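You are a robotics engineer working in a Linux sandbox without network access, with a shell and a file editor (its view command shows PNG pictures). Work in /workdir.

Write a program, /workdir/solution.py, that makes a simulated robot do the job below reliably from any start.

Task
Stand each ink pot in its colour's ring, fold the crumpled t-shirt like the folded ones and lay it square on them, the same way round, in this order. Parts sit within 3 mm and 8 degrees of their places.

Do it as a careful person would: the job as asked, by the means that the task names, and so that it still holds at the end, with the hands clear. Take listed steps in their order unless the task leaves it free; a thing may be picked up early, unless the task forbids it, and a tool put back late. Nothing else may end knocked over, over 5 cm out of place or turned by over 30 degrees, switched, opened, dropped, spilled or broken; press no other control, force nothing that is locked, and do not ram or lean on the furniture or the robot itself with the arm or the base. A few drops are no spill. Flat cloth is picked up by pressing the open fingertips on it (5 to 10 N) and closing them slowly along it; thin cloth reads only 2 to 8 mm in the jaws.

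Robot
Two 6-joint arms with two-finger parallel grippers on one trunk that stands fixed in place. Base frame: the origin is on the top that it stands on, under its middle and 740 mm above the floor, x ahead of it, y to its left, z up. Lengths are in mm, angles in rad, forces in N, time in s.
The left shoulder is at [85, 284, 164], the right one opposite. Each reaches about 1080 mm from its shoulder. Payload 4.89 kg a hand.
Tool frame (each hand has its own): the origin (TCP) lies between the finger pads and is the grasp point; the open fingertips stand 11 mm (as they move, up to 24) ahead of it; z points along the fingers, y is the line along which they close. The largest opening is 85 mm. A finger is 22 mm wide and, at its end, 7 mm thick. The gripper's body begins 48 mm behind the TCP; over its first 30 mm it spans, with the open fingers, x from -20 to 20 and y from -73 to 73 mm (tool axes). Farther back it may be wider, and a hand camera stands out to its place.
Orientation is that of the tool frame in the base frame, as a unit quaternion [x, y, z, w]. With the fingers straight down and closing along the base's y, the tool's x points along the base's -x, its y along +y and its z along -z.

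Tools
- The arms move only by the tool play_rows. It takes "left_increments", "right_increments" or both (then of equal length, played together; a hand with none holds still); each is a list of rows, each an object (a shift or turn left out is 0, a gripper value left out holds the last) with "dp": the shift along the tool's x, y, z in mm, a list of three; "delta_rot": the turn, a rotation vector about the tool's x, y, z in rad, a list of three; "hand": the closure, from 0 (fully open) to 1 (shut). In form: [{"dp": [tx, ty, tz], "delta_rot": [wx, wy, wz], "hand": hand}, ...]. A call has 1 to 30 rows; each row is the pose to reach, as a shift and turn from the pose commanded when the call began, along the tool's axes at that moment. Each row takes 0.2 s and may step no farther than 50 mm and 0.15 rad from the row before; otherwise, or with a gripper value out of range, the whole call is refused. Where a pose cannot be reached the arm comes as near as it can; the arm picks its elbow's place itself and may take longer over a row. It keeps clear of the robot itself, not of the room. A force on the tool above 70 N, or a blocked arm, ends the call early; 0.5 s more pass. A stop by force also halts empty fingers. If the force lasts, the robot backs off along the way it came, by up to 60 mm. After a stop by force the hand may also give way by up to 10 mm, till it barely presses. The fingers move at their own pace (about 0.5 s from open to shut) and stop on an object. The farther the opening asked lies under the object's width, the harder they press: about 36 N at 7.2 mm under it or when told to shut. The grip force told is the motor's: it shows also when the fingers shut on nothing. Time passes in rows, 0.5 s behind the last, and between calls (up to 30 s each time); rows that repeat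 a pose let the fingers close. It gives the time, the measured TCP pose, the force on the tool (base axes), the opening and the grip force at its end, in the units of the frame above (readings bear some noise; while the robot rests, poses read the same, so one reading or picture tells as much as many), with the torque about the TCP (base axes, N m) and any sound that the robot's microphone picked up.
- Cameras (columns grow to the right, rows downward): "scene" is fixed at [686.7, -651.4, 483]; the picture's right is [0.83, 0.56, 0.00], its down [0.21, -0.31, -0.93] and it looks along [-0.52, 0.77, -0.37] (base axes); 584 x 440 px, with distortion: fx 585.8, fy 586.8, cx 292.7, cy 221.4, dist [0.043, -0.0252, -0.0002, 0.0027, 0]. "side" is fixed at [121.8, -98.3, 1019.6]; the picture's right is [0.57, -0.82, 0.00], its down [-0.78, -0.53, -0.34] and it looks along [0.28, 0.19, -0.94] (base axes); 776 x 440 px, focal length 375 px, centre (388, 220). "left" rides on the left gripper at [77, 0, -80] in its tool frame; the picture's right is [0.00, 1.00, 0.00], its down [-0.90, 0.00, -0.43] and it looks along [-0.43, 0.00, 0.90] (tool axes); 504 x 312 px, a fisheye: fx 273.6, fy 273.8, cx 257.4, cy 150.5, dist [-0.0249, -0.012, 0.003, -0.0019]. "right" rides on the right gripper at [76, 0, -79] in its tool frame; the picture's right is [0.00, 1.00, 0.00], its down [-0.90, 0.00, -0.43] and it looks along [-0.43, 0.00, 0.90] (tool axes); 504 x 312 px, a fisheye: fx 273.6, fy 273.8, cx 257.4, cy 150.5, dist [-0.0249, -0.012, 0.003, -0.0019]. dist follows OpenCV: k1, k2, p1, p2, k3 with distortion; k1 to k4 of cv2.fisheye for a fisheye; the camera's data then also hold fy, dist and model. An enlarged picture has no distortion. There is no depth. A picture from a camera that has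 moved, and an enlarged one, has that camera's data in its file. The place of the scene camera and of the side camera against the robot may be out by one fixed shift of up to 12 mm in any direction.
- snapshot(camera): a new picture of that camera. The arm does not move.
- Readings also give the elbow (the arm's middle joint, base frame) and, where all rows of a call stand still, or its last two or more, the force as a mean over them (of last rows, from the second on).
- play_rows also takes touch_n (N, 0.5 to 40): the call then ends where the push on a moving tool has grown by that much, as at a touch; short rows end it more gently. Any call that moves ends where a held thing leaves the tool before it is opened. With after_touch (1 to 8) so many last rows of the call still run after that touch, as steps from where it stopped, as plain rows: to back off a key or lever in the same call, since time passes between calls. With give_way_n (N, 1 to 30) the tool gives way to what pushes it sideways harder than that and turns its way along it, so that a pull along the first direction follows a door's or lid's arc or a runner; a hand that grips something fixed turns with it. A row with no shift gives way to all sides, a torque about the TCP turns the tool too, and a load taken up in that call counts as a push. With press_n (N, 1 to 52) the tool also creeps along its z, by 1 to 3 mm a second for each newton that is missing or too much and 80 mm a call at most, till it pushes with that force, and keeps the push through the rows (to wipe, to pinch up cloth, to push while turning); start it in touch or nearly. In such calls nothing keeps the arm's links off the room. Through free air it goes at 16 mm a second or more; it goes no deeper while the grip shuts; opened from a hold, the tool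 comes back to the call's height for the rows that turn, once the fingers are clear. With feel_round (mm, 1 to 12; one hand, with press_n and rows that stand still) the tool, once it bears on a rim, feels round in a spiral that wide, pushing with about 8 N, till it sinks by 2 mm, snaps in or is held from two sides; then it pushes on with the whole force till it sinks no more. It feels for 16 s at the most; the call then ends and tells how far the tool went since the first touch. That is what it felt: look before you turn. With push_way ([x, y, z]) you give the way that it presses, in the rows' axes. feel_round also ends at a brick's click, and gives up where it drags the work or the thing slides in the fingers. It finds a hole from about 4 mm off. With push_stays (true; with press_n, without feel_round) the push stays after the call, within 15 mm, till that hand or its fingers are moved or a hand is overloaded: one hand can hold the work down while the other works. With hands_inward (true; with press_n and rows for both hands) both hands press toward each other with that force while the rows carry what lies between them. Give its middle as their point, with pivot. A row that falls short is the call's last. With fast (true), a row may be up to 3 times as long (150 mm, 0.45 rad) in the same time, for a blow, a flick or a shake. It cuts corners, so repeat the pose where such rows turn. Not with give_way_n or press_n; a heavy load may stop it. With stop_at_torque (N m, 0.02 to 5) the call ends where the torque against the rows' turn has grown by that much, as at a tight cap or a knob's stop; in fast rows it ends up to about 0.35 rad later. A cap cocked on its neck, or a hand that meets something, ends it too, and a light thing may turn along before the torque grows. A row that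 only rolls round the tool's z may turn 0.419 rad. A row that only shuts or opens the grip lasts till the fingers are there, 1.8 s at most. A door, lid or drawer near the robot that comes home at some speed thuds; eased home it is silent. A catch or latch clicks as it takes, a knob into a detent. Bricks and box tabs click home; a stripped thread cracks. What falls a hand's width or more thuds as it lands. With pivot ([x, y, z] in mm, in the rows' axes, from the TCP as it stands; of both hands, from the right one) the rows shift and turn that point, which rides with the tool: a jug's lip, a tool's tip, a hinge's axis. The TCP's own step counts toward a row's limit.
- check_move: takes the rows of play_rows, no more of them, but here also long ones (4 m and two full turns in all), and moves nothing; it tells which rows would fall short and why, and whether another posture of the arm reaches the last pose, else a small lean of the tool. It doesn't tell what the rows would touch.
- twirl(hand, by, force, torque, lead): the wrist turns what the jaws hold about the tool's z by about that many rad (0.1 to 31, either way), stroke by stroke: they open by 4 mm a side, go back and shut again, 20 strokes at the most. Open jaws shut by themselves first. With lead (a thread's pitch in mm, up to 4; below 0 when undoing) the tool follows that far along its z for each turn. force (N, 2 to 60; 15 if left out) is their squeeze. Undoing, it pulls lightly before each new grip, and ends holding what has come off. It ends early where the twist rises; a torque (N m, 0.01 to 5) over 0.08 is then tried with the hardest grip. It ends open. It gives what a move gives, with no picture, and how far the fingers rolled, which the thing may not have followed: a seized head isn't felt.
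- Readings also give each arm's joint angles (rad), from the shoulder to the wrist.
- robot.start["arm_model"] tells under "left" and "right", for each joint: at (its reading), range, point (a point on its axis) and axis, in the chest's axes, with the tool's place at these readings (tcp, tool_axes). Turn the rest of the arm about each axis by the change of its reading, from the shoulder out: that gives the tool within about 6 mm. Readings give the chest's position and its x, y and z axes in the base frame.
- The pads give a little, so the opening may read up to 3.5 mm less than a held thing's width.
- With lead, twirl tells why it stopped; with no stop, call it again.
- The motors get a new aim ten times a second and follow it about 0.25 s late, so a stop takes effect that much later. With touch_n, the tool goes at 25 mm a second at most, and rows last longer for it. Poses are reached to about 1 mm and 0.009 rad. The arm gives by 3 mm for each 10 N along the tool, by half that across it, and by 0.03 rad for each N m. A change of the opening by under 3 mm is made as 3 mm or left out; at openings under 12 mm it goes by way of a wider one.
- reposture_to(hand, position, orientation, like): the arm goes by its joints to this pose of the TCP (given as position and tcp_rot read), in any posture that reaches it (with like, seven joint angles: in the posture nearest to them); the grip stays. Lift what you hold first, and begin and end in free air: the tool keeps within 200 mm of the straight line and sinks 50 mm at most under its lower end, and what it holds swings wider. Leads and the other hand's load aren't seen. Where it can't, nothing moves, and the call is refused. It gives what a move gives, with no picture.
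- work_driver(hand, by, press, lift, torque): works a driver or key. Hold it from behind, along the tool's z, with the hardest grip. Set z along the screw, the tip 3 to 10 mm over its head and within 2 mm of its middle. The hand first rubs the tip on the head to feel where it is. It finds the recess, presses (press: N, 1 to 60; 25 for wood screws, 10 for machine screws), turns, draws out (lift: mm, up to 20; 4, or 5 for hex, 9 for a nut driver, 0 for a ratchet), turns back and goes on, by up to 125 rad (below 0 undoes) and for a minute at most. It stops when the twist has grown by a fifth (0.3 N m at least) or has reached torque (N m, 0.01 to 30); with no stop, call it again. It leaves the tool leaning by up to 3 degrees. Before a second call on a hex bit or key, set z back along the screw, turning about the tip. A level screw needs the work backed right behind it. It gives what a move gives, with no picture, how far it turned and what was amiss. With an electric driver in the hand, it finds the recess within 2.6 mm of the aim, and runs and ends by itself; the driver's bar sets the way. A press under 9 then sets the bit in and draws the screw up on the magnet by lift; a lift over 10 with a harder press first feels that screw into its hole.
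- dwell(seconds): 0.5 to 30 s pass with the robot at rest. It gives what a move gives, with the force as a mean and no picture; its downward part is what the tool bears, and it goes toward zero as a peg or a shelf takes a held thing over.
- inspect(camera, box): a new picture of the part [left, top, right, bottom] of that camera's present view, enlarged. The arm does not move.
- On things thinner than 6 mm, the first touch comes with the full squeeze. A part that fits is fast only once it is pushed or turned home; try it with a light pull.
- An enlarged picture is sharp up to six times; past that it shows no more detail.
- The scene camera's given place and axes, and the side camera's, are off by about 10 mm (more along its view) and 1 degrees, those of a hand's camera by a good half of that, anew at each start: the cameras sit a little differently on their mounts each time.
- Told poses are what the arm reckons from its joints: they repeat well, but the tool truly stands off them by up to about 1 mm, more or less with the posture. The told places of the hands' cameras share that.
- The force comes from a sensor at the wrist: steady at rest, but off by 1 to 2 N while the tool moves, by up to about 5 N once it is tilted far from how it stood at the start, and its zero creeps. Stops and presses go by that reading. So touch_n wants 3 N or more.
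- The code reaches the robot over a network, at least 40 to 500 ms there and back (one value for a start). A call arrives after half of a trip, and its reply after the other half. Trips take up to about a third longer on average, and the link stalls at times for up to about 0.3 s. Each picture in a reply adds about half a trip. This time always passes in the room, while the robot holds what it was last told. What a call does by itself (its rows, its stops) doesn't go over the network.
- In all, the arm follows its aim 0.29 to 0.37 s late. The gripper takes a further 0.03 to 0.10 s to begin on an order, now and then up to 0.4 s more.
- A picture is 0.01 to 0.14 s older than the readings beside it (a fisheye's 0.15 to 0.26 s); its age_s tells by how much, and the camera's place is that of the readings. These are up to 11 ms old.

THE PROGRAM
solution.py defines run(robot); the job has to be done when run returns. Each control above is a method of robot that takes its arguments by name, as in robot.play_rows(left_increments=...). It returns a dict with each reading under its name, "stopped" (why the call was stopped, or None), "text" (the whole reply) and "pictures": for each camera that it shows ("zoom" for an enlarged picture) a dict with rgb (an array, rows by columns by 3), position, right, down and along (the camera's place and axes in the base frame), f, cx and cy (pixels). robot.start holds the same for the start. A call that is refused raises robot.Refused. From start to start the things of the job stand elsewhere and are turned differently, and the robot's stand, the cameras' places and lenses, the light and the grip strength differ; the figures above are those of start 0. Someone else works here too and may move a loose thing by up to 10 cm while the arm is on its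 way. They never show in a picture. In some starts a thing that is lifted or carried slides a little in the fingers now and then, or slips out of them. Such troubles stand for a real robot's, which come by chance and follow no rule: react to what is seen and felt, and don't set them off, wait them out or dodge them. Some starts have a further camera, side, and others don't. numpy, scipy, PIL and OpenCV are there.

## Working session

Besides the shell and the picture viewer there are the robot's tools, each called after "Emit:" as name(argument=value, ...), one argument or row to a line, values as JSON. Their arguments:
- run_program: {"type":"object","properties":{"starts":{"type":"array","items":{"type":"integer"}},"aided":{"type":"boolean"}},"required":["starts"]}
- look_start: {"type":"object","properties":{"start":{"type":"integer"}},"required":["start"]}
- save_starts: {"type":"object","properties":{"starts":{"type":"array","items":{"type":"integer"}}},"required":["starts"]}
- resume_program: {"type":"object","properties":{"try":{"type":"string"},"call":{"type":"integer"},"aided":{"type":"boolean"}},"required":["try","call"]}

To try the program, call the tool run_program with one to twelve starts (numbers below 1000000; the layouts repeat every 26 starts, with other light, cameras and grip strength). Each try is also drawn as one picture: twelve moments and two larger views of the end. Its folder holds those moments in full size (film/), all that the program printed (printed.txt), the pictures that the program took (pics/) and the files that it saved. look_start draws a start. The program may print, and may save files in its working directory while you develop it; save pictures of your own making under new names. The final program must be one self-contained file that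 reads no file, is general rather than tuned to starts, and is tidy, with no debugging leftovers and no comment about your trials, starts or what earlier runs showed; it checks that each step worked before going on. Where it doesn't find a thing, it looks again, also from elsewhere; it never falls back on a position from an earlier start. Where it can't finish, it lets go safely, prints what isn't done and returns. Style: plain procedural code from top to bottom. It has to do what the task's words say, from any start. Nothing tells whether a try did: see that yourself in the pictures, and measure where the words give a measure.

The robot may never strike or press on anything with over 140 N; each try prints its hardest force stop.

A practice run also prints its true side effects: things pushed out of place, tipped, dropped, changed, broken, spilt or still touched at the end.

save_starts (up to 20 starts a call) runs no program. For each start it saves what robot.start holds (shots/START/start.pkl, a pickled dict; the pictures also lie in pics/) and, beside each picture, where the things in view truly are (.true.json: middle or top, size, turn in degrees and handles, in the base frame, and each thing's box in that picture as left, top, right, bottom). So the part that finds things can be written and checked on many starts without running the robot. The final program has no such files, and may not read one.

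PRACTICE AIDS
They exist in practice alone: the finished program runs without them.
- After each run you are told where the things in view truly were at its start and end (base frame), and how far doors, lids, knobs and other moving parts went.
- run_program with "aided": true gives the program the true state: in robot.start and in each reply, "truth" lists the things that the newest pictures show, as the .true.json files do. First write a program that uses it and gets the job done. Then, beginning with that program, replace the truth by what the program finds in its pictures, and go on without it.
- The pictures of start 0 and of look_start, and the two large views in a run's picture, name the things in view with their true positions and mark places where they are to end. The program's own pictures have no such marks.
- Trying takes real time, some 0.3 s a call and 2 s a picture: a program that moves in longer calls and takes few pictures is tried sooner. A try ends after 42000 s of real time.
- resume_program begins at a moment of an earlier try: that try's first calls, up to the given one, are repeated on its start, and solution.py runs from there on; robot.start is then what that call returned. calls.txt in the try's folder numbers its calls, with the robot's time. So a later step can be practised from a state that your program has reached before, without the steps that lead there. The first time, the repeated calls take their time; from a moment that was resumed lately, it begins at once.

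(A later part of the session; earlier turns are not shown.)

```bash
cd /workdir && cat src/50_pots.py src/60_cloth.py
```

```text
# ---------------------------------------------------------------- the rack and the ink pots

RINGS, PITCH, RING, RACK_TOP = 5, 54., 24., 19.
POT_TOP, CAP, POT_RADIUS, SEAT = 49., 15.3, 16., 5.       # SEAT: how much higher a pot stands in its ring
POT_OPENING, GRIP_HEIGHT, CARRY_HEIGHT, LOOK_HEIGHT = 48., 42., 112., 125.


def ring_places(rack):
    return place(rack, PITCH * (np.arange(RINGS) - (RINGS - 1) / 2), 0)[:, :2]


def find_rings(picture, rack, reach):
    """Ring number -> middle, for the rings that show well near where they are thought to be."""
    fits = [fit_round(picture, ring, [(RING, RACK_TOP)], reach) for ring in ring_places(rack)]
    return {k: middle for k, (middle, share) in enumerate(fits) if share > 0.6}


def rack_through(rings, rack):
    """The rack's frame that best fits these rings; one ring only shifts it."""
    found, expected = np.array(list(rings.values())), ring_places(rack)[list(rings)]
    turn = 0. if len(rings) < 2 else wrap(heading(np.polyfit(list(rings), found, 1)[0]) - rack[2])
    return frame(found.mean(0) + spin(UP, turn)[:2, :2] @ (rack[:2] - expected.mean(0)), rack[2] + turn)


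def calibrate(hand, sights, anchors):
    """Find how the hand's camera sits on its mount from pictures of the rings. sights: (picture, ring number -> middle);
    anchors: where the other hand found the rings. Returns the rings."""
    seen = [(picture, list(rings), project(picture, [at(middle, RACK_TOP) for middle in rings.values()])) for picture, rings in sights]
    known = sorted({k for _, numbers, _ in seen for k in numbers})

    def spots(mount):
        return [dict(zip(numbers, on_plane(mounted(picture, mount), pixels, RACK_TOP)[:, :2])) for picture, numbers, pixels in seen]

    def middles(views):
        return {k: np.mean([view[k] for view in views if k in view], 0) for k in known}

    def misses(mount):
        views = spots(mount)
        mean = middles(views)
        return np.concatenate([view[k] - mean[k] for view in views for k in view] + [0.2 * (mean[k] - anchors[k]) for k in mean if k in anchors]
                              + [0.4 * mount / [5, 5, 5, 0.6, 0.6, 0.6]])

    fit = optimize.least_squares(misses, STATE['mount'][hand], loss='soft_l1', f_scale=0.7)
    log('mount', hand, fit.x[:3], fit.x[3:] * 10, 'rms x10', 10 * np.std(fit.fun[:-6]), [len(numbers) for _, numbers, _ in seen])  # DEV
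    STATE['mount'][hand] = fit.x
    return middles(spots(fit.x))


def study_rack(hand, rack, anchors):
    """Look at the rings from three sides, which places them and shows how the camera sits. Returns the rings and the pictures."""
    tag('rack' + hand[0])  # DEV
    sights = []
    for turn, ranges in ((0, (400, 500, 600)), (70, (220, 320, 450, 580)), (-70, (220, 320, 450, 580)), (35, (300, 450)), (-35, (300, 450))):
        views = [viewpoint(hand, rack, outward(hand, rack) + turn, away, 12) for away in ranges]
        views = [view for cost, view in views if cost < 90]
        if len(sights) == 3 or not views:
            continue
        travel_alone(hand, views[0], opening=OPENING)
        picture = take(hand)
        rings = find_rings(picture, rack, 18)
        if len(rings) > 2:
            sights.append((picture, rings))
            rack = rack if anchors else rack_through(rings, rack)
    if len(sights) < (1 if anchors else 2):
        return {}, []
    return calibrate(hand, sights, anchors), [mounted(picture, STATE['mount'][hand]) for picture, _ in sights]


def hues(picture, rgb):
    """The colours in part of a picture: vivid ones lie on the unit circle, greys in its middle. Also tells what is darker than the top."""
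    all_tints, all_lights = tints(picture['rgb'])
    bare = bare_mask(all_tints, picture['clear'] > 0)
    bare = bare if bare.any() else ~bare
    tint, light = tints(rgb, 0.7)
    away = tint - np.median(all_tints[bare], 0) - [0.2, 0.1]
    return away / np.maximum(np.linalg.norm(away, axis=2, keepdims=True), 0.5), light < np.median(all_lights[bare]) - 0.25


def ring_colour(pictures, ring):
    offsets = np.arange(-30., 31)
    band = abs(np.hypot(offsets[:, None], offsets) - (RING - 3)) < 1
    views = [(picture, *plan_view(picture, frame(ring, 0), offsets, offsets, RACK_TOP)) for picture in pictures]
    colour = np.median(np.vstack([hues(picture, rgb)[0][band & seen] for picture, rgb, seen in views]), 0)
    return unit(colour) * (np.linalg.norm(colour) > 0.7)


def coloured(picture, colour, middle, offsets, z):
    """Where the picture, laid onto the level z about `middle`, shows this colour, and where it shows anything."""
    rgb, seen = plan_view(picture, frame(middle, 0), offsets, offsets, z)
    hue, dark = hues(picture, rgb)
    return seen & (np.linalg.norm(hue - colour, axis=2) < 0.42 - 0.17 * (not colour.any())) & (dark | colour.any()), seen


def find_pot(picture, colour, near, reach):
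    """Where a pot of this colour stands on the table within `reach` of a place, or None."""
    offsets = np.arange(-reach - 20., reach + 20, 2)
    grid = place(frame(near, 0), offsets[:, None], offsets[None])[..., :2]
    like = coloured(picture, colour, near, offsets, POT_TOP)[0]
    share = cv2.filter2D(like.astype(np.float32), -1, disc(6) / disc(6).sum())
    labels, count = ndimage.label((share > 0.8) & (outside(grid, STATE['rack'], RACK_HALF) > 4) & (on_table(grid) > -10))
    best = 0.55, None
    for k in 1 + np.argsort(-np.bincount(labels.ravel())[1:])[:5]:
        # The cap is the end of the patch that lies farthest from the camera.
        patch = grid[labels == k]
        away = np.linalg.norm(patch - picture['position'][:2], axis=1)
        middle, agreed = fit_round(picture, patch[away > away.max() - 10].mean(0), [(CAP, POT_TOP), (POT_RADIUS, 0)], 9)
        if agreed > best[0] and outside(middle, STATE['rack'], RACK_HALF) > 10:
            best = agreed, middle
    return best[1]


def stands_in_ring(picture, colour, ring):
    """Whether a cap of this colour shows over the ring, in a picture taken from the side."""
    offsets = np.arange(-24., 25)
    like, seen = coloured(picture, colour, ring, offsets, POT_TOP + SEAT)
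    cap = seen & (np.hypot(offsets[:, None], offsets) < CAP - 3)
    middle, agreed = fit_round(picture, ring, [(CAP, POT_TOP + SEAT), (POT_RADIUS, RACK_TOP)], 6)
    log('  in ring?', 100 * like[cap].sum() / max(cap.sum(), 1), middle - ring, 100 * agreed)  # DEV
    return cap.sum() > 100 and like[cap].mean() > 0.8 and agreed > 0.5 and distance(middle, ring) < 6


def plan_pot(pot, ring, neighbours, hands):
    """The hand, and its rotations at the pot and at the ring, that leave most room to the fingers and the arm."""
    options = []
    yaws = np.arange(0, 360, 10)
    at_ring = STATE['rack'][2] + np.array([0, 20, -20, 40, -40, 180, 160, 200, 140, 220])
    for hand in hands:
        for pitch in (0, 18, -18):
            costs = []
            for spot, turns in ((pot, yaws), (ring, at_ring)):
                R = np.array([down(yaw, pitch) for yaw in turns])
                room = np.minimum(*[room_alone(hand, np.tile(at(spot, z), (len(R), 1)), R) for z in (GRIP_HEIGHT, LOOK_HEIGHT)])
                costs.append(crowding(room) + abs(wrap(turns - outward(hand, spot))) ** 2 / 1500)
            for n, yaw in enumerate(yaws):
                fingers = [frame(pot + side * (POT_OPENING / 2 + 7) * direction(yaw + 90), yaw) for side in (1, -1)]
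                gap = min((outside(neighbours[:, :2], F, [11, 7]) - neighbours[:, 2]).min() for F in fingers)
                costs[0][n] += max(18 - gap, 0) ** 2 / 3
            total = costs[0][:, None] + costs[1] + abs(wrap(yaws[:, None] - at_ring)) / 20 + abs(wrap(2 * (at_ring - at_ring[0]))) / 10
            i, j = np.unravel_index(total.argmin(), total.shape)
            options.append((total.min() + 2 * abs(pitch) + 25 * (hand != hands[0]), hand, down(yaws[i], pitch), down(at_ring[j], pitch)))
    log('pot plan', [(o[0], o[1][0]) for o in options])  # DEV
    return min(options, key=lambda option: option[0])


def neighbours_of(k, pots, heap):
    """What the fingers must keep off near pot k, as x, y and radius."""
    rack = place(STATE['rack'], *np.meshgrid(np.arange(-130, 131, 20), (-22, 22)), 4.).reshape(-1, 3)
    return np.vstack([rack, np.c_[heap, np.full(len(heap), 4.)]] + [at(pot, POT_RADIUS) for n, pot in pots.items() if n != k and pot is not None])


def search_pots(hands, colours, pots, wanted):
    """Look about the rack, from place after place, till the wanted pots are found."""
    tag('search')  # DEV
    for u, v in ((0, 0), (0, 170), (0, -170), (-170, 100), (170, 100), (-170, -100), (170, -100)):
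        target = place(STATE['rack'], u, v)
        cost, view, hand = min(((*viewpoint(hand, target, outward(hand, target), 400, 12), hand) for hand in hands), key=lambda o: o[0])
        if all(pots[k] is not None for k in wanted):
            return
        if cost < 90:
            travel_alone(hand, view, opening=OPENING)
            picture = take(hand)
            pots.update({k: find_pot(picture, colours[k], target, 350) for k in wanted if pots[k] is None})


def pick_pot(k, hands, colours, pots, heap):
    """Close in on pot k, looking again on the way, and grip it. Returns the hand and its rotation for the ring, or None."""
    tag('pot')  # DEV
    cost, hand, R, R_ring = plan_pot(pots[k], ring_places(STATE['rack'])[k], neighbours_of(k, pots, heap), hands)
    if cost > 400:
        raise GiveUp('an ink pot is out of reach')
    travel_alone(hand, (at(pots[k], LOOK_HEIGHT), R), CARRY_HEIGHT, POT_OPENING)
    for height in (GRIP_HEIGHT + 40, GRIP_HEIGHT):
        picture, expected = take(hand), pots[k]
        pots[k] = find_pot(picture, colours[k], expected, 130)
        log('pot', k, pots[k], 'truth', dev_pot(pots[k]))  # DEV
        if pots[k] is None or distance(pots[k], expected) > 15:
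            move({hand: [(at(pose(hand)[0], LOOK_HEIGHT), R)]})
            return None
        over = at(pots[k], pose(hand)[0][2]), R
        if height > GRIP_HEIGHT:
            why = move({hand: [over, (at(pots[k], height), R), (at(pots[k], height), R)]}, 30)
        else:
            why = move({hand: [over, (at(pots[k], height), R)]}, 14, touch_n=6)
        if why:
            break
    if not why:
        jaws([hand], 0)
    if why or abs(width(hand) - 2 * POT_RADIUS) > 3.5:
        jaws([hand], POT_OPENING)
        move({hand: [(at(pose(hand)[0], LOOK_HEIGHT), R)]})
        return None
    return hand, R_ring


def holds_pot(hand):
    return width(hand) > POT_RADIUS


def seat_pot(hand, k, R):
    """Carry the held pot to ring k and lower it in. Returns whether it went in; the fingers stay shut."""
    tag('ring')  # DEV
    for attempt in range(3):
        ring = ring_places(STATE['rack'])[k]
        if attempt == 0:
            travel_alone(hand, (at(ring, LOOK_HEIGHT + 10), R), CARRY_HEIGHT)
        else:
            move({hand: [(at(pose(hand)[0], CARRY_HEIGHT), R), (at(ring, LOOK_HEIGHT + 10), R)]})
        if not holds_pot(hand):
            return False
        ring, agreed = fit_round(take(hand), ring, [(RING, RACK_TOP)], 6)
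        log('ring', k, ring, 'expected', ring_places(STATE['rack'])[k])  # DEV
        if agreed < 0.5:
            refind_rack(hand)
            continue
        seated = GRIP_HEIGHT + SEAT
        move({hand: [(at(ring, seated + 45), R), (at(ring, seated + 30), R)]}, 30)
        move({hand: [(at(ring, seated + 22), R), (at(ring, seated - 8), R)]}, 8, touch_n=6)
        if holds_pot(hand) and pose(hand)[0][2] > seated + 4:
            play({hand: [pose(hand)] * 3}, press_n=10, feel_round=7, push_way=(R.T @ -UP).tolist())
        if pose(hand)[0][2] < seated + 9 or not holds_pot(hand):
            return holds_pot(hand)
    return False


def refind_rack(hand):
    """The rack is not where it was: find it from higher up."""
    tag('rack')  # DEV
    old = STATE['rack']
    travel_alone(hand, viewpoint(hand, old, outward(hand, old), 420, 15)[1], CARRY_HEIGHT)
    picture = take(hand)
    bare, seen, _ = overview([picture])
    rack = find_rack(ndimage.binary_fill_holes(closed(seen & ~bare & (on_table(MAP) > 12), 3)), bare)
    for guess in [old] if rack is None else [frame(rack, old[2] + wrap(2 * (rack[2] - old[2])) / 2), old]:
        rings = find_rings(picture, guess, 16)
        if rings:
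            STATE['rack'] = rack_through(rings, guess)
            return


def put_pot_down(hand, spot):
    R = pose(hand)[1]
    move({hand: [(at(pose(hand)[0], CARRY_HEIGHT), R), (at(spot, CARRY_HEIGHT), R), (at(spot, GRIP_HEIGHT + 30), R)]})
    move({hand: [(at(spot, GRIP_HEIGHT - 6), R)]}, 8, touch_n=5)


def check_pots(hands, colours):
    """The numbers of the rings in which the right pot is seen to stand."""
    tag('check')  # DEV
    standing = set()
    for side in (1, -1):
        target = place(STATE['rack'], 0, side * 200)
        cost, view, hand = min(((*viewpoint(hand, target, STATE['rack'][2] + turn, 360, 9), hand) for hand in hands for turn in (0, 180)), key=lambda o: o[0])
        if cost < 90 and len(standing) < RINGS:
            travel_alone(hand, view, opening=OPENING)
            picture = take(hand)
            standing |= {k for k, ring in enumerate(ring_places(STATE['rack'])) if stands_in_ring(picture, colours[k], ring)}
    return standing


def stand_pots(pictures, rack, heap):
    """Stand each pot in the ring of its colour. Returns how many are not seen in their rings afterwards."""
    hands, anchors, close = [], {}, []
    for hand in sorted(HANDS, key=lambda hand: distance(rack, FOOT[hand])):
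        rings, views = study_rack(hand, rack, anchors)
        if rings and not anchors:
            anchors, rack = rings, rack_through(rings, rack)
        hands, close = hands + [hand] * (len(views) > 1), close + views
    if not anchors:
        raise GiveUp('the rings of the rack were not found')
    STATE['rack'] = rack
    colours = [ring_colour(close, ring) for ring in ring_places(rack)]
    pots = dict.fromkeys(range(RINGS))
    for picture in close + [mounted(picture, STATE['mount'][picture['hand']]) for picture in pictures]:
        pots.update({k: find_pot(picture, colours[k], rack, 400) for k in pots if pots[k] is None})
    log('colours x10', [10 * c for c in colours], 'pots', pots)  # DEV
    for _ in range(2):
        for _ in range(3 * RINGS):
            search_pots(hands, colours, pots, list(pots))
            pots = {k: pot for k, pot in pots.items() if pot is not None}
            if not pots:
                break
            k = max(pots, key=lambda k: min([distance(pots[k], pots[n]) for n in pots if n != k] + [200]))
            grip = pick_pot(k, hands, colours, pots, heap)
            if grip is None:
                continue
            hand, R = grip
            if seat_pot(hand, k, R):
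                del pots[k]
            elif holds_pot(hand):
                put_pot_down(hand, pots[k])
            else:
                pots[k] = None
            p, R = pose(hand)
            move({hand: [(p, R), (at(p, max(p[2], LOOK_HEIGHT)), R)]}, openings={hand: POT_OPENING})
        pots = dict.fromkeys(set(range(RINGS)) - check_pots(hands, colours))
        if not pots:
            break
    return len(pots)


# ---------------------------------------------------------------- seeing cloth

PIXEL = 1.5                          # mm, in the views from above that outlines are taken from


def cloth_patch(pictures, middle, z, keep_off=()):
    """The patch of cloth about `middle`, put together from these pictures: its points, its outline (anticlockwise),
    how vivid it is at each point, and the share of the outline that was in plain view. None if there is no cloth."""
    offsets = np.arange(-340, 340, PIXEL)
    grid = place(frame(middle, 0), offsets[:, None], offsets[None])[..., :2]
    free = np.all([on_table(grid) > -5] + [outside(grid, F, half) > 6 for F, half in keep_off], axis=0)
    cloth, known, vivid = np.zeros(free.shape, bool), np.zeros(free.shape, bool), np.zeros(free.shape)
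    for picture in pictures:
        rgb, seen = plan_view(picture, frame(middle, 0), offsets, offsets, z)
        new = ndimage.binary_erosion(seen, iterations=3) & ~known
        cloth[new] = cloth_mask(rgb, seen & free, PIXEL)[new]
        vivid[new] = np.linalg.norm(tints(rgb)[0] - [0.04, -0.07], axis=2)[new]
        known |= new
    labels, count = ndimage.label(ndimage.binary_fill_holes(cloth))
    if not count:
        return None
    mask = labels == 1 + np.argmax(ndimage.sum(np.exp(-(offsets[:, None] ** 2 + offsets ** 2) / 150 ** 2), labels, range(1, count + 1)))
    j, i = max(cv2.findContours(mask.astype(np.uint8), cv2.RETR_EXTERNAL, cv2.CHAIN_APPROX_NONE)[0], key=len)[:, 0].T
    outline = grid[i, j]
    turning = cv2.contourArea(outline.astype(np.float32), True)
    return {'points': grid[mask], 'outline': outline[::1 if turning > 0 else -1], 'vivid': vivid[mask],
            'plain': ndimage.binary_erosion(known, iterations=3)[i, j].mean(), 'area': mask.sum() * PIXEL ** 2}


def find_sleeves(outline):
    """The sleeves are the lobes at both ends of the longest stretch of outline without a notch, which is the shoulder line.
    Returns a pinch (x, y, closing) on the left and on the right one, as seen from the shoulders; or None."""
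    hull = np.sort(cv2.convexHull(outline.astype(np.float32), returnPoints=False)[:, 0])
    notches = []
    for a, b in zip(hull, np.r_[hull[1:], hull[0] + len(outline)]):
        stretch = outline[np.arange(a, b + 1) % len(outline)]
        depths = local(frame(stretch[0], heading(stretch[-1] - stretch[0])), stretch)[:, 1]
        if depths.max() > 20:
            notches.append((a, b))
    if len(notches) < 2:
        return None
    before, after = max(zip(notches, notches[1:] + notches[:1]), key=lambda pair: (pair[1][0] - pair[0][1]) % len(outline))
    shoulders = np.roll(outline, -before[1], 0)[:(after[0] - before[1]) % len(outline) + 1]
    pinches = []
    for line, inward in ((shoulders, 90), (shoulders[::-1], -90)):
        # The pinch goes across the sleeve's upper edge, a little short of the corner of the cuff.
        near = line[:np.argmax(np.linalg.norm(line - line[0], axis=1) > 90) + 1]
        corner = np.argmax(near @ direction(heading(near[-1] - near[len(near) // 2]) - 1.45 * inward))
        upper = line[corner:][np.linalg.norm(line[corner:] - line[corner], axis=1) < 42]
        across = heading(upper[-1] - upper[0]) + inward
        pinches.append(np.r_[upper.mean(0) + 15 * direction(across), across])
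    return pinches


def find_pile(patch):
    """The pile's frame, with u toward the collar, and its half sides."""
    middle, sides, angle = cv2.minAreaRect(patch['outline'].astype(np.float32))
    F, half = frame(middle, angle + 90 * (sides[1] > sides[0])), np.array([max(sides), min(sides)]) / 2
    q = local(F, patch['points'])
    # The neck is scooped out of the collar end, and the print lies toward the other.
    scoops = [(side * q[abs(abs(q[:, 1]) - 55) < 15, 0]).max() - (side * q[abs(q[:, 1]) < 15, 0]).max() for side in (1, -1)]
    printed = (patch['vivid'] > 0.35) & (abs(q) < half - 20).all(1)
    votes = (scoops[0] - scoops[1]) / 8 - (q[printed, 0].mean() / 25 if printed.sum() > 100 else 0)
    log('pile', F, 2 * half, 'scoops', scoops, 'votes x10', 10 * votes)  # DEV
    return frame(F, F[2] + 180 * (votes < 0)), half


def look_at_cloth(middle, axis, radius, z=4., keep_off=None):
    """Look down on the cloth within `radius` of a place, from further sides while part of its outline is hidden. Returns its patch."""
    height, lead = max(2.15 * radius, 380), 8
    views = [(*viewpoint(hand, middle, axis + turn, height, lead), hand) for hand in HANDS for turn in (0, 90, 180, 270)]
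    views = [(cost + 12 * (hand != 'left') + abs(wrap(heading(-view[1][:, 0]) - outward(hand, middle))) / 15, view, hand) for cost, view, hand in views]
    pictures, patch = [], None
    for cost, view, hand in sorted(views, key=lambda option: option[0])[:3]:
        if cost > 130 or patch is not None and patch['plain'] > 0.97:
            break
        travel_alone(hand, view, opening=OPENING)
        lens = STATE['robot'].start['pictures'][hand]
        column, row, half = lens['cx'], lens['cy'] - lens['f'] * np.radians(lead), 1.1 * lens['f'] * np.arctan(radius / height)
        box = np.clip([column - half, row - half, column + half, row + half], 0, lens['rgb'].shape[1::-1] * 2)
        pictures.append(take(hand, None if pictures else [int(edge) for edge in box]))
        patch = cloth_patch(pictures, middle, z, [block[:2] for block in STATE['blocks']] if keep_off is None else keep_off)
        log('look', hand, cost, patch and (patch['area'] / 100, 100 * patch['plain'])); true_shirt(); dev_outline(pictures[0], patch, z)  # DEV
    if patch is None:
        raise GiveUp('the cloth is not to be seen')
    return patch


def extent(q, axis, at_, band=3.):
    """The least and greatest coordinate along `axis` of the points whose other coordinate is near `at_`."""
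    off = abs(q[:, 1 - axis] - at_)
    near = q[off <= max(band, off.min()), axis]
    return np.array([near.min(), near.max()])


def edge_at(q, axis, end, stations):
    """Where the low (0) or high (1) edge along `axis` lies, over these stations of the other coordinate."""
    return float(np.median([extent(q, axis, station)[end] for station in stations]))


def hem_corners(patch, F):
    """The left and the right corner of the hem, which lies toward low u."""
    q = local(F, patch['outline'])
    corners = [q[np.argmax(side * q[:, 1] - 1.2 * q[:, 0])] for side in (1, -1)]
    q = local(F, patch['points'])
    # A corner may be rounded or tucked in: go by the edges that meet in it.
    return [place(F, edge_at(q, 0, 0, v - side * np.arange(8, 26, 4)), edge_at(q, 1, (side + 1) // 2, u + np.arange(8, 26, 4)))[:2]
            for side, (u, v) in zip((1, -1), corners)]


def collar_tips(q):
    """The two points, left and right of the neck, at which the shirt reaches farthest along u."""
    halves = [q[side * q[:, 1] >= min(10, (side * q[:, 1]).max())] for side in (1, -1)]
    return np.array([half[half[:, 0] > half[:, 0].max() - 5].mean(0) + [2, 0] for half in halves])


def shirt_frame(patch, F, edges=(0, 1)):
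    """The frame of a shirt that lies at full length, roughly as F: u toward the collar, the origin between its tips.
    edges: which of the right (0) and left (1) edge to go by. Also returns the u of the hem."""
    for _ in range(2):
        q = local(F, patch['points'])
        hem, tips = edge_at(q, 0, 0, np.arange(-60, 61, 20)), collar_tips(q)
        collar = tips.mean(0)
        stations = hem + np.arange(40, 221, 20)
        middles = [extent(q, 1, u)[list(edges)].mean() for u in stations]
        trust = (len(edges) == 2) * (0.1 + 2 * (80 < tips[0, 1] - tips[1, 1] < 150))
        slope, offset = np.polyfit(np.r_[stations, collar[0]], middles + [collar[1]], 1, w=[1] * len(stations) + [trust])
        F = frame(place(F, collar[0], offset + slope * collar[0] if trust else collar[1]), F[2] + np.degrees(np.arctan(slope)))
    log('frame', F, 'hem', hem - collar[0], 'tips', tips, 'edges', [extent(q, 1, u) for u in collar[0] - np.array([40, 100, 200, 300, 390])])  # DEV
    return F, hem - collar[0]


def side_holds(patch, F, side, line):
    """Where to take one side of the spread shirt: at the hem and at the sleeve, each as u and the edge's distance from the middle."""
    q = local(F, patch['points']) * [1, side]
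    flap = q[q[:, 1] > min(line + 10, q[:, 1].max() - 10)]
    sleeve = flap[flap[:, 0] >= min(-200, flap[:, 0].max())]
    stations = flap[:, 0].min() + 20, sleeve[np.argmax(sleeve @ [0.3, 1]), 0] - 18
    return [(u, extent(q, 1, u, 7)[1]) for u in stations]


def has_moved(hand, patch, spot):
    """Whether the cloth about this spot now lies otherwise than its patch says, as the hand's camera sees it from close by."""
    offsets = np.arange(-90, 90, PIXEL)
    rgb, seen = plan_view(take(hand), frame(spot, 0), offsets, offsets, 5.)
    cells = np.round((patch['points'] - spot[:2] + 90) / PIXEL).astype(int)
    was = np.zeros(seen.shape, bool)
    was[tuple(cells[((cells >= 0) & (cells < len(offsets))).all(1)].T)] = True
    near = ndimage.binary_erosion(seen, iterations=4) & (np.hypot(offsets[:, None], offsets) < 60)
    differs = opened(near & (cloth_mask(rgb, seen, PIXEL) != closed(was, 1)), 9 / PIXEL)
    log('   moved?', differs.sum() * PIXEL ** 2, 'of', near.sum() * PIXEL ** 2)  # DEV
    return differs.sum() > 0.2 * near.sum()
```

```bash
cd /workdir && cat src/70_tracks.py src/80_shirt.py src/90_run.py
```

```text
# ---------------------------------------------------------------- the fingertips' tracks, and where there is room for them

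LENGTH, BODY, HEM, SLEEVE = 430., 157., 137., 203.    # the shirt's length and half width, and half the spans at which it is held
HOLD = 60.                           # a folded shirt is held this far to each side of its middle
# Waypoints (u, z). The shirt is swung so that its hem lands first; it is laid more slowly once it hangs from the hem.
SWING = [(110, 376), (0, 366), (-115, 346), (-115, 276), (-65, 191), (-5, 116), (55, 56), (100, 21), (120, 12)]
SWUNG_HEM = -140.
LAY = [(70, 455), (255, 440), (265, 425), (185, 385), (-5, 195), (-195, 14)]


def abreast(F, waypoints, half, closing):
    """Waypoints (u, z) for two hands side by side, their fingers closing at this angle to u."""
    return [[np.r_[place(F, u, side * half, z), F[2] + closing] for side in (1, -1)] for u, z in waypoints]


def weave(pairs, spacing=90.):
    """Two tracks through pairs of waypoints, with further ones where the pair goes far or turns much."""
    pairs = np.array(pairs, float)
    middles, halves = pairs[:, :, :3].mean(1), (pairs[:, 0, :3] - pairs[:, 1, :3]) / 2
    turns = np.unwrap(np.degrees(np.arctan2(halves[:, 1], halves[:, 0])), period=360)
    twists = np.unwrap(pairs[:, :, 3] - turns[:, None], period=180, axis=0)
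    states = np.c_[middles, np.hypot(halves[:, 0], halves[:, 1]), halves[:, 2], turns, twists]
    filled = [states[0]]
    for a, b in zip(states, states[1:]):
        count = int(np.ceil(max(np.linalg.norm(b[:3] - a[:3]) / spacing, abs(b[5] - a[5]) / 20, 0.1)))
        filled += [a + (b - a) * (n + 1) / count for n in range(count)]
    return [[np.r_[s[:3] + side * at(s[3] * direction(s[5]), s[4]), s[5] + s[6 + k]] for s in filled] for k, side in enumerate((1, -1))]


def frame_between(left, right):
    return frame((np.asarray(left)[:2] + right[:2]) / 2, heading(np.asarray(left)[:2] - right[:2]) - 90)


def sleeve_tracks(pinches, F):
    """Lift by the sleeves, spread them, and swing the shirt down onto F."""
    start = frame_between(*pinches)
    pairs = [[np.r_[x, y, z, closing] for x, y, closing in pinches] for z in (0.5, 45)]
    return weave(pairs + abreast(start, [(20, 150)], 160, 90) + abreast(start, [(0, 360)], SLEEVE - 25, 90) + abreast(F, SWING, SLEEVE, 90), 120)


def hem_tracks(corners, F):
    """Lift by the corners of the hem till the shirt hangs free, and lay it flat on F."""
    start = frame_between(*corners)
    half = distance(*corners) / 2 - 15
    return weave(abreast(start, [(14, 0.5)], half, 0) + abreast(start, [(20, 60)], (half + HEM) / 2, 0)
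                 + abreast(start, [(20, 200), (40, 330), (80, 450)], HEM, 0) + abreast(F, LAY, HEM, 0))


def side_tracks(F, side, holds, line):
    """Fold one side over at `line` from the middle. holds: (u, distance of the edge from the middle) for each hand."""
    crease = line + 14                                          # the closing fingers draw the shirt this much toward them
    tracks = []
    for u, edge in holds:
        reach = edge - 14 - crease
        arch = [(1, 0.5), (0.6, 0.5 * reach + 8), (0, 0.8 * reach + 10), (-0.6, 0.5 * reach + 14), (-0.95, 14)]
        tracks.append([np.r_[place(F, u, side * (crease + share * reach), z), F[2] + 90] for share, z in arch])
    return tracks


def half_tracks(F, hem, crease):
    """Fold the hem up onto the shoulders."""
    reach = crease - hem - 29
    arch = [(1, 3), (0.7, 0.45 * reach + 10), (0, 0.85 * reach + 10), (-0.7, 0.45 * reach + 25), (-0.95, 24)]
    return weave(abreast(F, [(crease - share * reach, z) for share, z in arch], HOLD, 0))


def packet_tracks(F, pile, half, top):
    """Lift the folded shirt by its fold, at the origin of F, and lay it on the pile so that its underside comes on top."""
    hang = 2 * half[0] - 20
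    lift = [(20, 6), (20, 60), (40, 170), (70, top + hang + 35)]
    lay = [(half[0] + 15, top + hang + 35), (half[0] + 12, top + hang + 2), (half[0] - 25, top + hang - 25), (20 - half[0], top + 20)]
    return weave(abreast(F, lift, HOLD, 0) + abreast(frame(pile, pile[2] + 180), [(-u, z) for u, z in lay], HOLD, 0))


def free_frames(lies, sweeps):
    """Frames all over the top at which the points `lies` (u, half width) are on it, and nothing stands in the rectangles `sweeps`
    (u from, u to, half width)."""
    obstacles = [at(centre, radius) for centre, radius in ((FOOT['left'], 80), (FOOT['right'], 80), ((0, 0), 60), ((-80, 0), 45))]
    for F, half, _ in STATE['blocks']:
        obstacles += list(place(F, *np.meshgrid(*[np.linspace(-h, h, 6) for h in half]), 10.).reshape(-1, 3))
    obstacles = np.array(obstacles)
    grid = place(BASE, *np.meshgrid(np.arange(100, 800, 15), np.arange(-400, 601, 15))).reshape(-1, 3)[:, :2]
    frames = []
    for angle in range(-180, 180, 10):
        corners = np.array([place(frame((0, 0), angle), u, side * half)[:2] for u, half in lies for side in (1, -1)])
        free = grid[on_table(grid[:, None] + corners).min(1) > 10]
        for low, high, half in sweeps:
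            swept = frame((low + high) / 2 * direction(angle), angle)
            free = free[(outside(obstacles[:, :2] - free[:, None], swept, [(high - low) / 2, half]) > obstacles[:, 2]).all(1)]
        frames += [frame(xy, angle) for xy in free]
    return frames


def strain(tracks):
    """A rough measure of how ill two tracks suit the arms."""
    tracks = np.array(tracks)[:, ::2, :2]
    costs = []
    for hands in (HANDS, HANDS[::-1]):
        spans = np.linalg.norm(tracks - [[FOOT[hand][:2]] for hand in hands], axis=2)
        apart = (tracks[0] - tracks[1]) @ unit(FOOT[hands[0]][:2] - FOOT[hands[1]][:2])
        costs.append(np.mean(np.maximum(spans - 700, 0) ** 2 + 3 * np.maximum(370 - spans, 0) ** 2) + np.mean(np.maximum(60 - apart, 0) ** 2))
    return min(costs) + 3 * np.mean(np.maximum(260 - np.linalg.norm(tracks, axis=2), 0) ** 2)


def best_frame(frames, steps, tries):
    """The frame at which the arms can best follow all the tracks that steps(frame) gives."""
    best, tried = (1e9, None), []
    for F in sorted(frames, key=lambda F: sum(strain(tracks) for tracks in steps(F))):
        if len(tried) < tries and all(distance(F, other) + 2.5 * abs(wrap(F[2] - other[2])) > 55 for other in tried):
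            tried.append(F)
            costs = []
            for tracks in steps(F):
                costs.append(2 * len(tracks[0]) + plan_grips(tracks, 8, best[0] - sum(costs))[0] if sum(costs) < best[0] else 0)
            log('   frame', F, costs)  # DEV
            if sum(costs) < best[0]:
                best = sum(costs), F
    log('BEST', best, 'of', len(frames))  # DEV
    if best[1] is None:
        raise GiveUp('there is no place where both arms can work the t-shirt and bring it to the pile')
    return best[1]


def choose_places(pinches, pile, half, top):
    """Where to swing the shirt down, and where to lay it flat for folding."""
    def hem_of(F, u):
        return [place(F, u, side * (HEM + 15))[:2] for side in (1, -1)]

    def folding(F):
        holds = [(20 - LENGTH / 2, BODY - 5), (LENGTH / 2 - 105, BODY + 35)]
        return ([packet_tracks(frame(place(F, 0, 0), F[2]), pile, half, top), hem_tracks(hem_of(F, SWUNG_HEM), F), half_tracks(F, -LENGTH / 2, 0)]
                + [side_tracks(F, side, holds, half[1]) for side in (1, -1)])

    end = LENGTH / 2
    frames = free_frames([(-end, BODY + 10), (end - 90, SLEEVE), (end, 70)], [(-end - 25, end + 70, BODY + 25), (30, end + 40, SLEEVE + 20)])
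    flat = best_frame(frames, folding, 16)
    frames = free_frames([(SWUNG_HEM - 20, BODY + 10), (140, SLEEVE)], [(SWUNG_HEM - 50, 160, BODY + 25), (30, 160, SLEEVE + 20)])
    frames = [F for F in frames if abs(wrap(F[2] - flat[2])) < 100]
    return best_frame(frames, lambda F: [sleeve_tracks(pinches, F), hem_tracks(hem_of(F, SWUNG_HEM), flat)], 16), flat


# ---------------------------------------------------------------- handling the shirt

PILE_TOP = 42.


def holds_cloth(hand):
    return width(hand) > 0.8


def pinch(tracks, patch, opening, press=None):
    """Pinch the cloth where the two tracks begin. Thin edges are taken by height; a stack is pressed with `press` N, so that all
    of its plies come. Returns hand -> poses along the tracks, or None if the cloth is not held."""
    cost, plan = plan_grips(tracks)
    log('plan', cost, plan and {h: [np.r_[p, 57 * R[:2, 2]].round().astype(int).tolist() for p, R in (v[0], v[-1])] for h, v in plan.items()})  # DEV
    plan and why_room(rows_through(plan, {hand: poses[0] for hand, poses in plan.items()}))  # DEV
    if plan is None or room_along(rows_through(plan, {hand: poses[0] for hand, poses in plan.items()})) < TIGHT:
        raise GiveUp('the arms have no room to work the t-shirt where it lies')
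    grips = {hand: poses[0] for hand, poses in plan.items()}
    if travel({hand: raised(grip, 50) for hand, grip in grips.items()}, 100, dict.fromkeys(HANDS, opening)):
        return None
    if has_moved('left', patch, grips['left'][0]) and STATE.get('strict'):
        return None
    for deeper in (0., 1.5):
        if press:
            move({hand: [raised(grip, 12)] for hand, grip in grips.items()}, 25)
            play({hand: [pose(hand)] * 5 for hand in grips}, {hand: [None] * 4 + [0] for hand in grips}, press_n=press + deeper)
        else:
            play({hand: [raised(grip, z - deeper) for z in (25, 10, 5, 0, 1.5)] for hand, grip in grips.items()}, {hand: [None] * 4 + [0] for hand in grips})
        grips = {hand: grip for hand, grip in grips.items() if not holds_cloth(hand)}
        if not grips:
            return plan
        move({hand: [raised(grip, 30)] for hand, grip in grips.items()}, openings=dict.fromkeys(grips, opening + 8))
    let_go(opening)
    return None


def follow(plan, part, step=45., **options):
    """Carry the cloth along part of a plan. Returns whether both hands got there and still hold it."""
    why = move({hand: poses[part] for hand, poses in plan.items()}, step, **options)
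    return not why and all(holds_cloth(hand) for hand in HANDS)


def let_go(opening=38.):
    jaws(HANDS, opening)
    move({hand: [raised(pose(hand), 35)] for hand in HANDS})


def set_down():
    """After a mishap: lower whatever is still held onto the table, and let go of it."""
    for hand in filter(holds_cloth, HANDS):
        move({hand: [(at(pose(hand)[0], min(pose(hand)[0][2], 110)), pose(hand)[1])]}, 40)
    let_go()


def swing_down(patch, pinches, F):
    """Take the heap by its sleeves, and swing it down face down with the hem in the open."""
    plan = pinch(sleeve_tracks(pinches, F), patch, 48)
    if plan is None:
        return False
    swing = len(SWING) - 1
    done = follow(plan, slice(1, -swing))
    dev_scene('hang')  # DEV
    done = done and follow(plan, slice(-swing, None), 149, fast=True)
    let_go(45) if done else set_down()
    return done


def lay_flat(patch, F, flat):
    plan = pinch(hem_tracks(hem_corners(patch, F), flat), patch, 34)
    if plan is None:
        return False
    done = follow(plan, slice(1, None))
    let_go(40) if done else set_down()
    return done


def fold(tracks, patch, opening, step, press=None):
    plan = pinch(tracks, patch, opening, press)
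    if plan is None:
        return False
    done = follow(plan, slice(1, None), step)
    let_go(opening) if done else set_down()
    return done


def look_at_pile(near):
    tag('pile')  # DEV
    patch = look_at_cloth(near, outward('left', near), 165, PILE_TOP - 4, keep_off=[])
    return find_pile(patch)


def look_at_shirt(F, u, radius):
    return look_at_cloth(place(F, u, 0), F[2], radius)


def fold_shirt(heap, pile):
    pile, half = look_at_pile(pile)
    STATE['blocks'] = [(STATE['rack'], RACK_HALF, POT_TOP + SEAT), (pile, half, PILE_TOP)]
    tag('heap')  # DEV
    patch = look_at_cloth(heap, outward('left', heap), 190, 8.)
    pinches = find_sleeves(patch['outline'])
    if pinches is None:
        raise GiveUp('the sleeves of the t-shirt were not found')
    swung, flat = choose_places(pinches, pile, half, PILE_TOP)
    dev_keep(swung=swung, flat=flat, pile=pile, half=half)  # DEV
    if not swing_down(patch, pinches, swung):
        raise GiveUp('swing')
    tag('swung')  # DEV
    patch = look_at_shirt(swung, 0, 250)
    if not lay_flat(patch, swung, flat):
        raise GiveUp('lay')
    tag('flat')  # DEV
    patch = look_at_shirt(flat, 0, 255)
    F, hem = shirt_frame(patch, flat)
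    for side, edges in ((1, (1,)), (-1, (0, 1))):
        holds = side_holds(patch, F, side, half[1])
        log('holds', holds)  # DEV
        if not fold(side_tracks(F, side, holds, half[1]), patch, 34, 30):
            raise GiveUp('side')
        tag('side')  # DEV
        patch = look_at_shirt(F, -LENGTH / 2, 255)
        F, hem = shirt_frame(patch, F, edges)
    dev_keep(F=F, hem=hem, patch=patch)  # DEV
    if not fold(half_tracks(F, hem, -2 * half[0]), patch, 38, 40, 7):
        raise GiveUp('half')
    tag('packet')  # DEV
    patch = look_at_cloth(place(F, -half[0], 0), F[2], 170, 12.)
    q = local(F, patch['points'])
    log('packet', q.min(0), q.max(0))  # DEV
    creases = [place(F, edge_at(q, 0, 0, side * np.arange(40, 75, 5)), side * HOLD + extent(q, 1, q[:, 0].min() + 40, 20).mean()) for side in (1, -1)]
    dev_keep(F=F, patch=patch, creases=creases)  # DEV
    if not fold(packet_tracks(frame_between(*creases), pile, half, PILE_TOP), patch, 48, 40, 7):
        raise GiveUp('packet')
    tag('end')  # DEV
    patch = look_at_cloth(pile, pile[2], 175, PILE_TOP + 8, keep_off=[])
    q = local(pile, patch['points'])
    log('end', q.min(0), q.max(0), half)  # DEV


# ---------------------------------------------------------------- the job

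def run(robot):
    STATE.update(robot=robot, reading=robot.start, walls=[(np.array([-1., 0.]), 165.)], blocks=[], edges=[],
                 mount={hand: np.zeros(6) for hand in HANDS})
    note_truth(robot.start)  # DEV
    try:
        pictures, rack, heap, pile = survey()
        patch = cloth_patch(pictures, heap, 10.)
        missing = stand_pots(pictures, rack, patch['outline'][::8] if patch else np.zeros((0, 2)))
        log('POTS MISSING', missing)  # DEV
        fold_shirt(heap, pile)
    except GiveUp as reason:
        log('GAVE UP', str(reason))  # DEV
        print('Not done:', reason)
```

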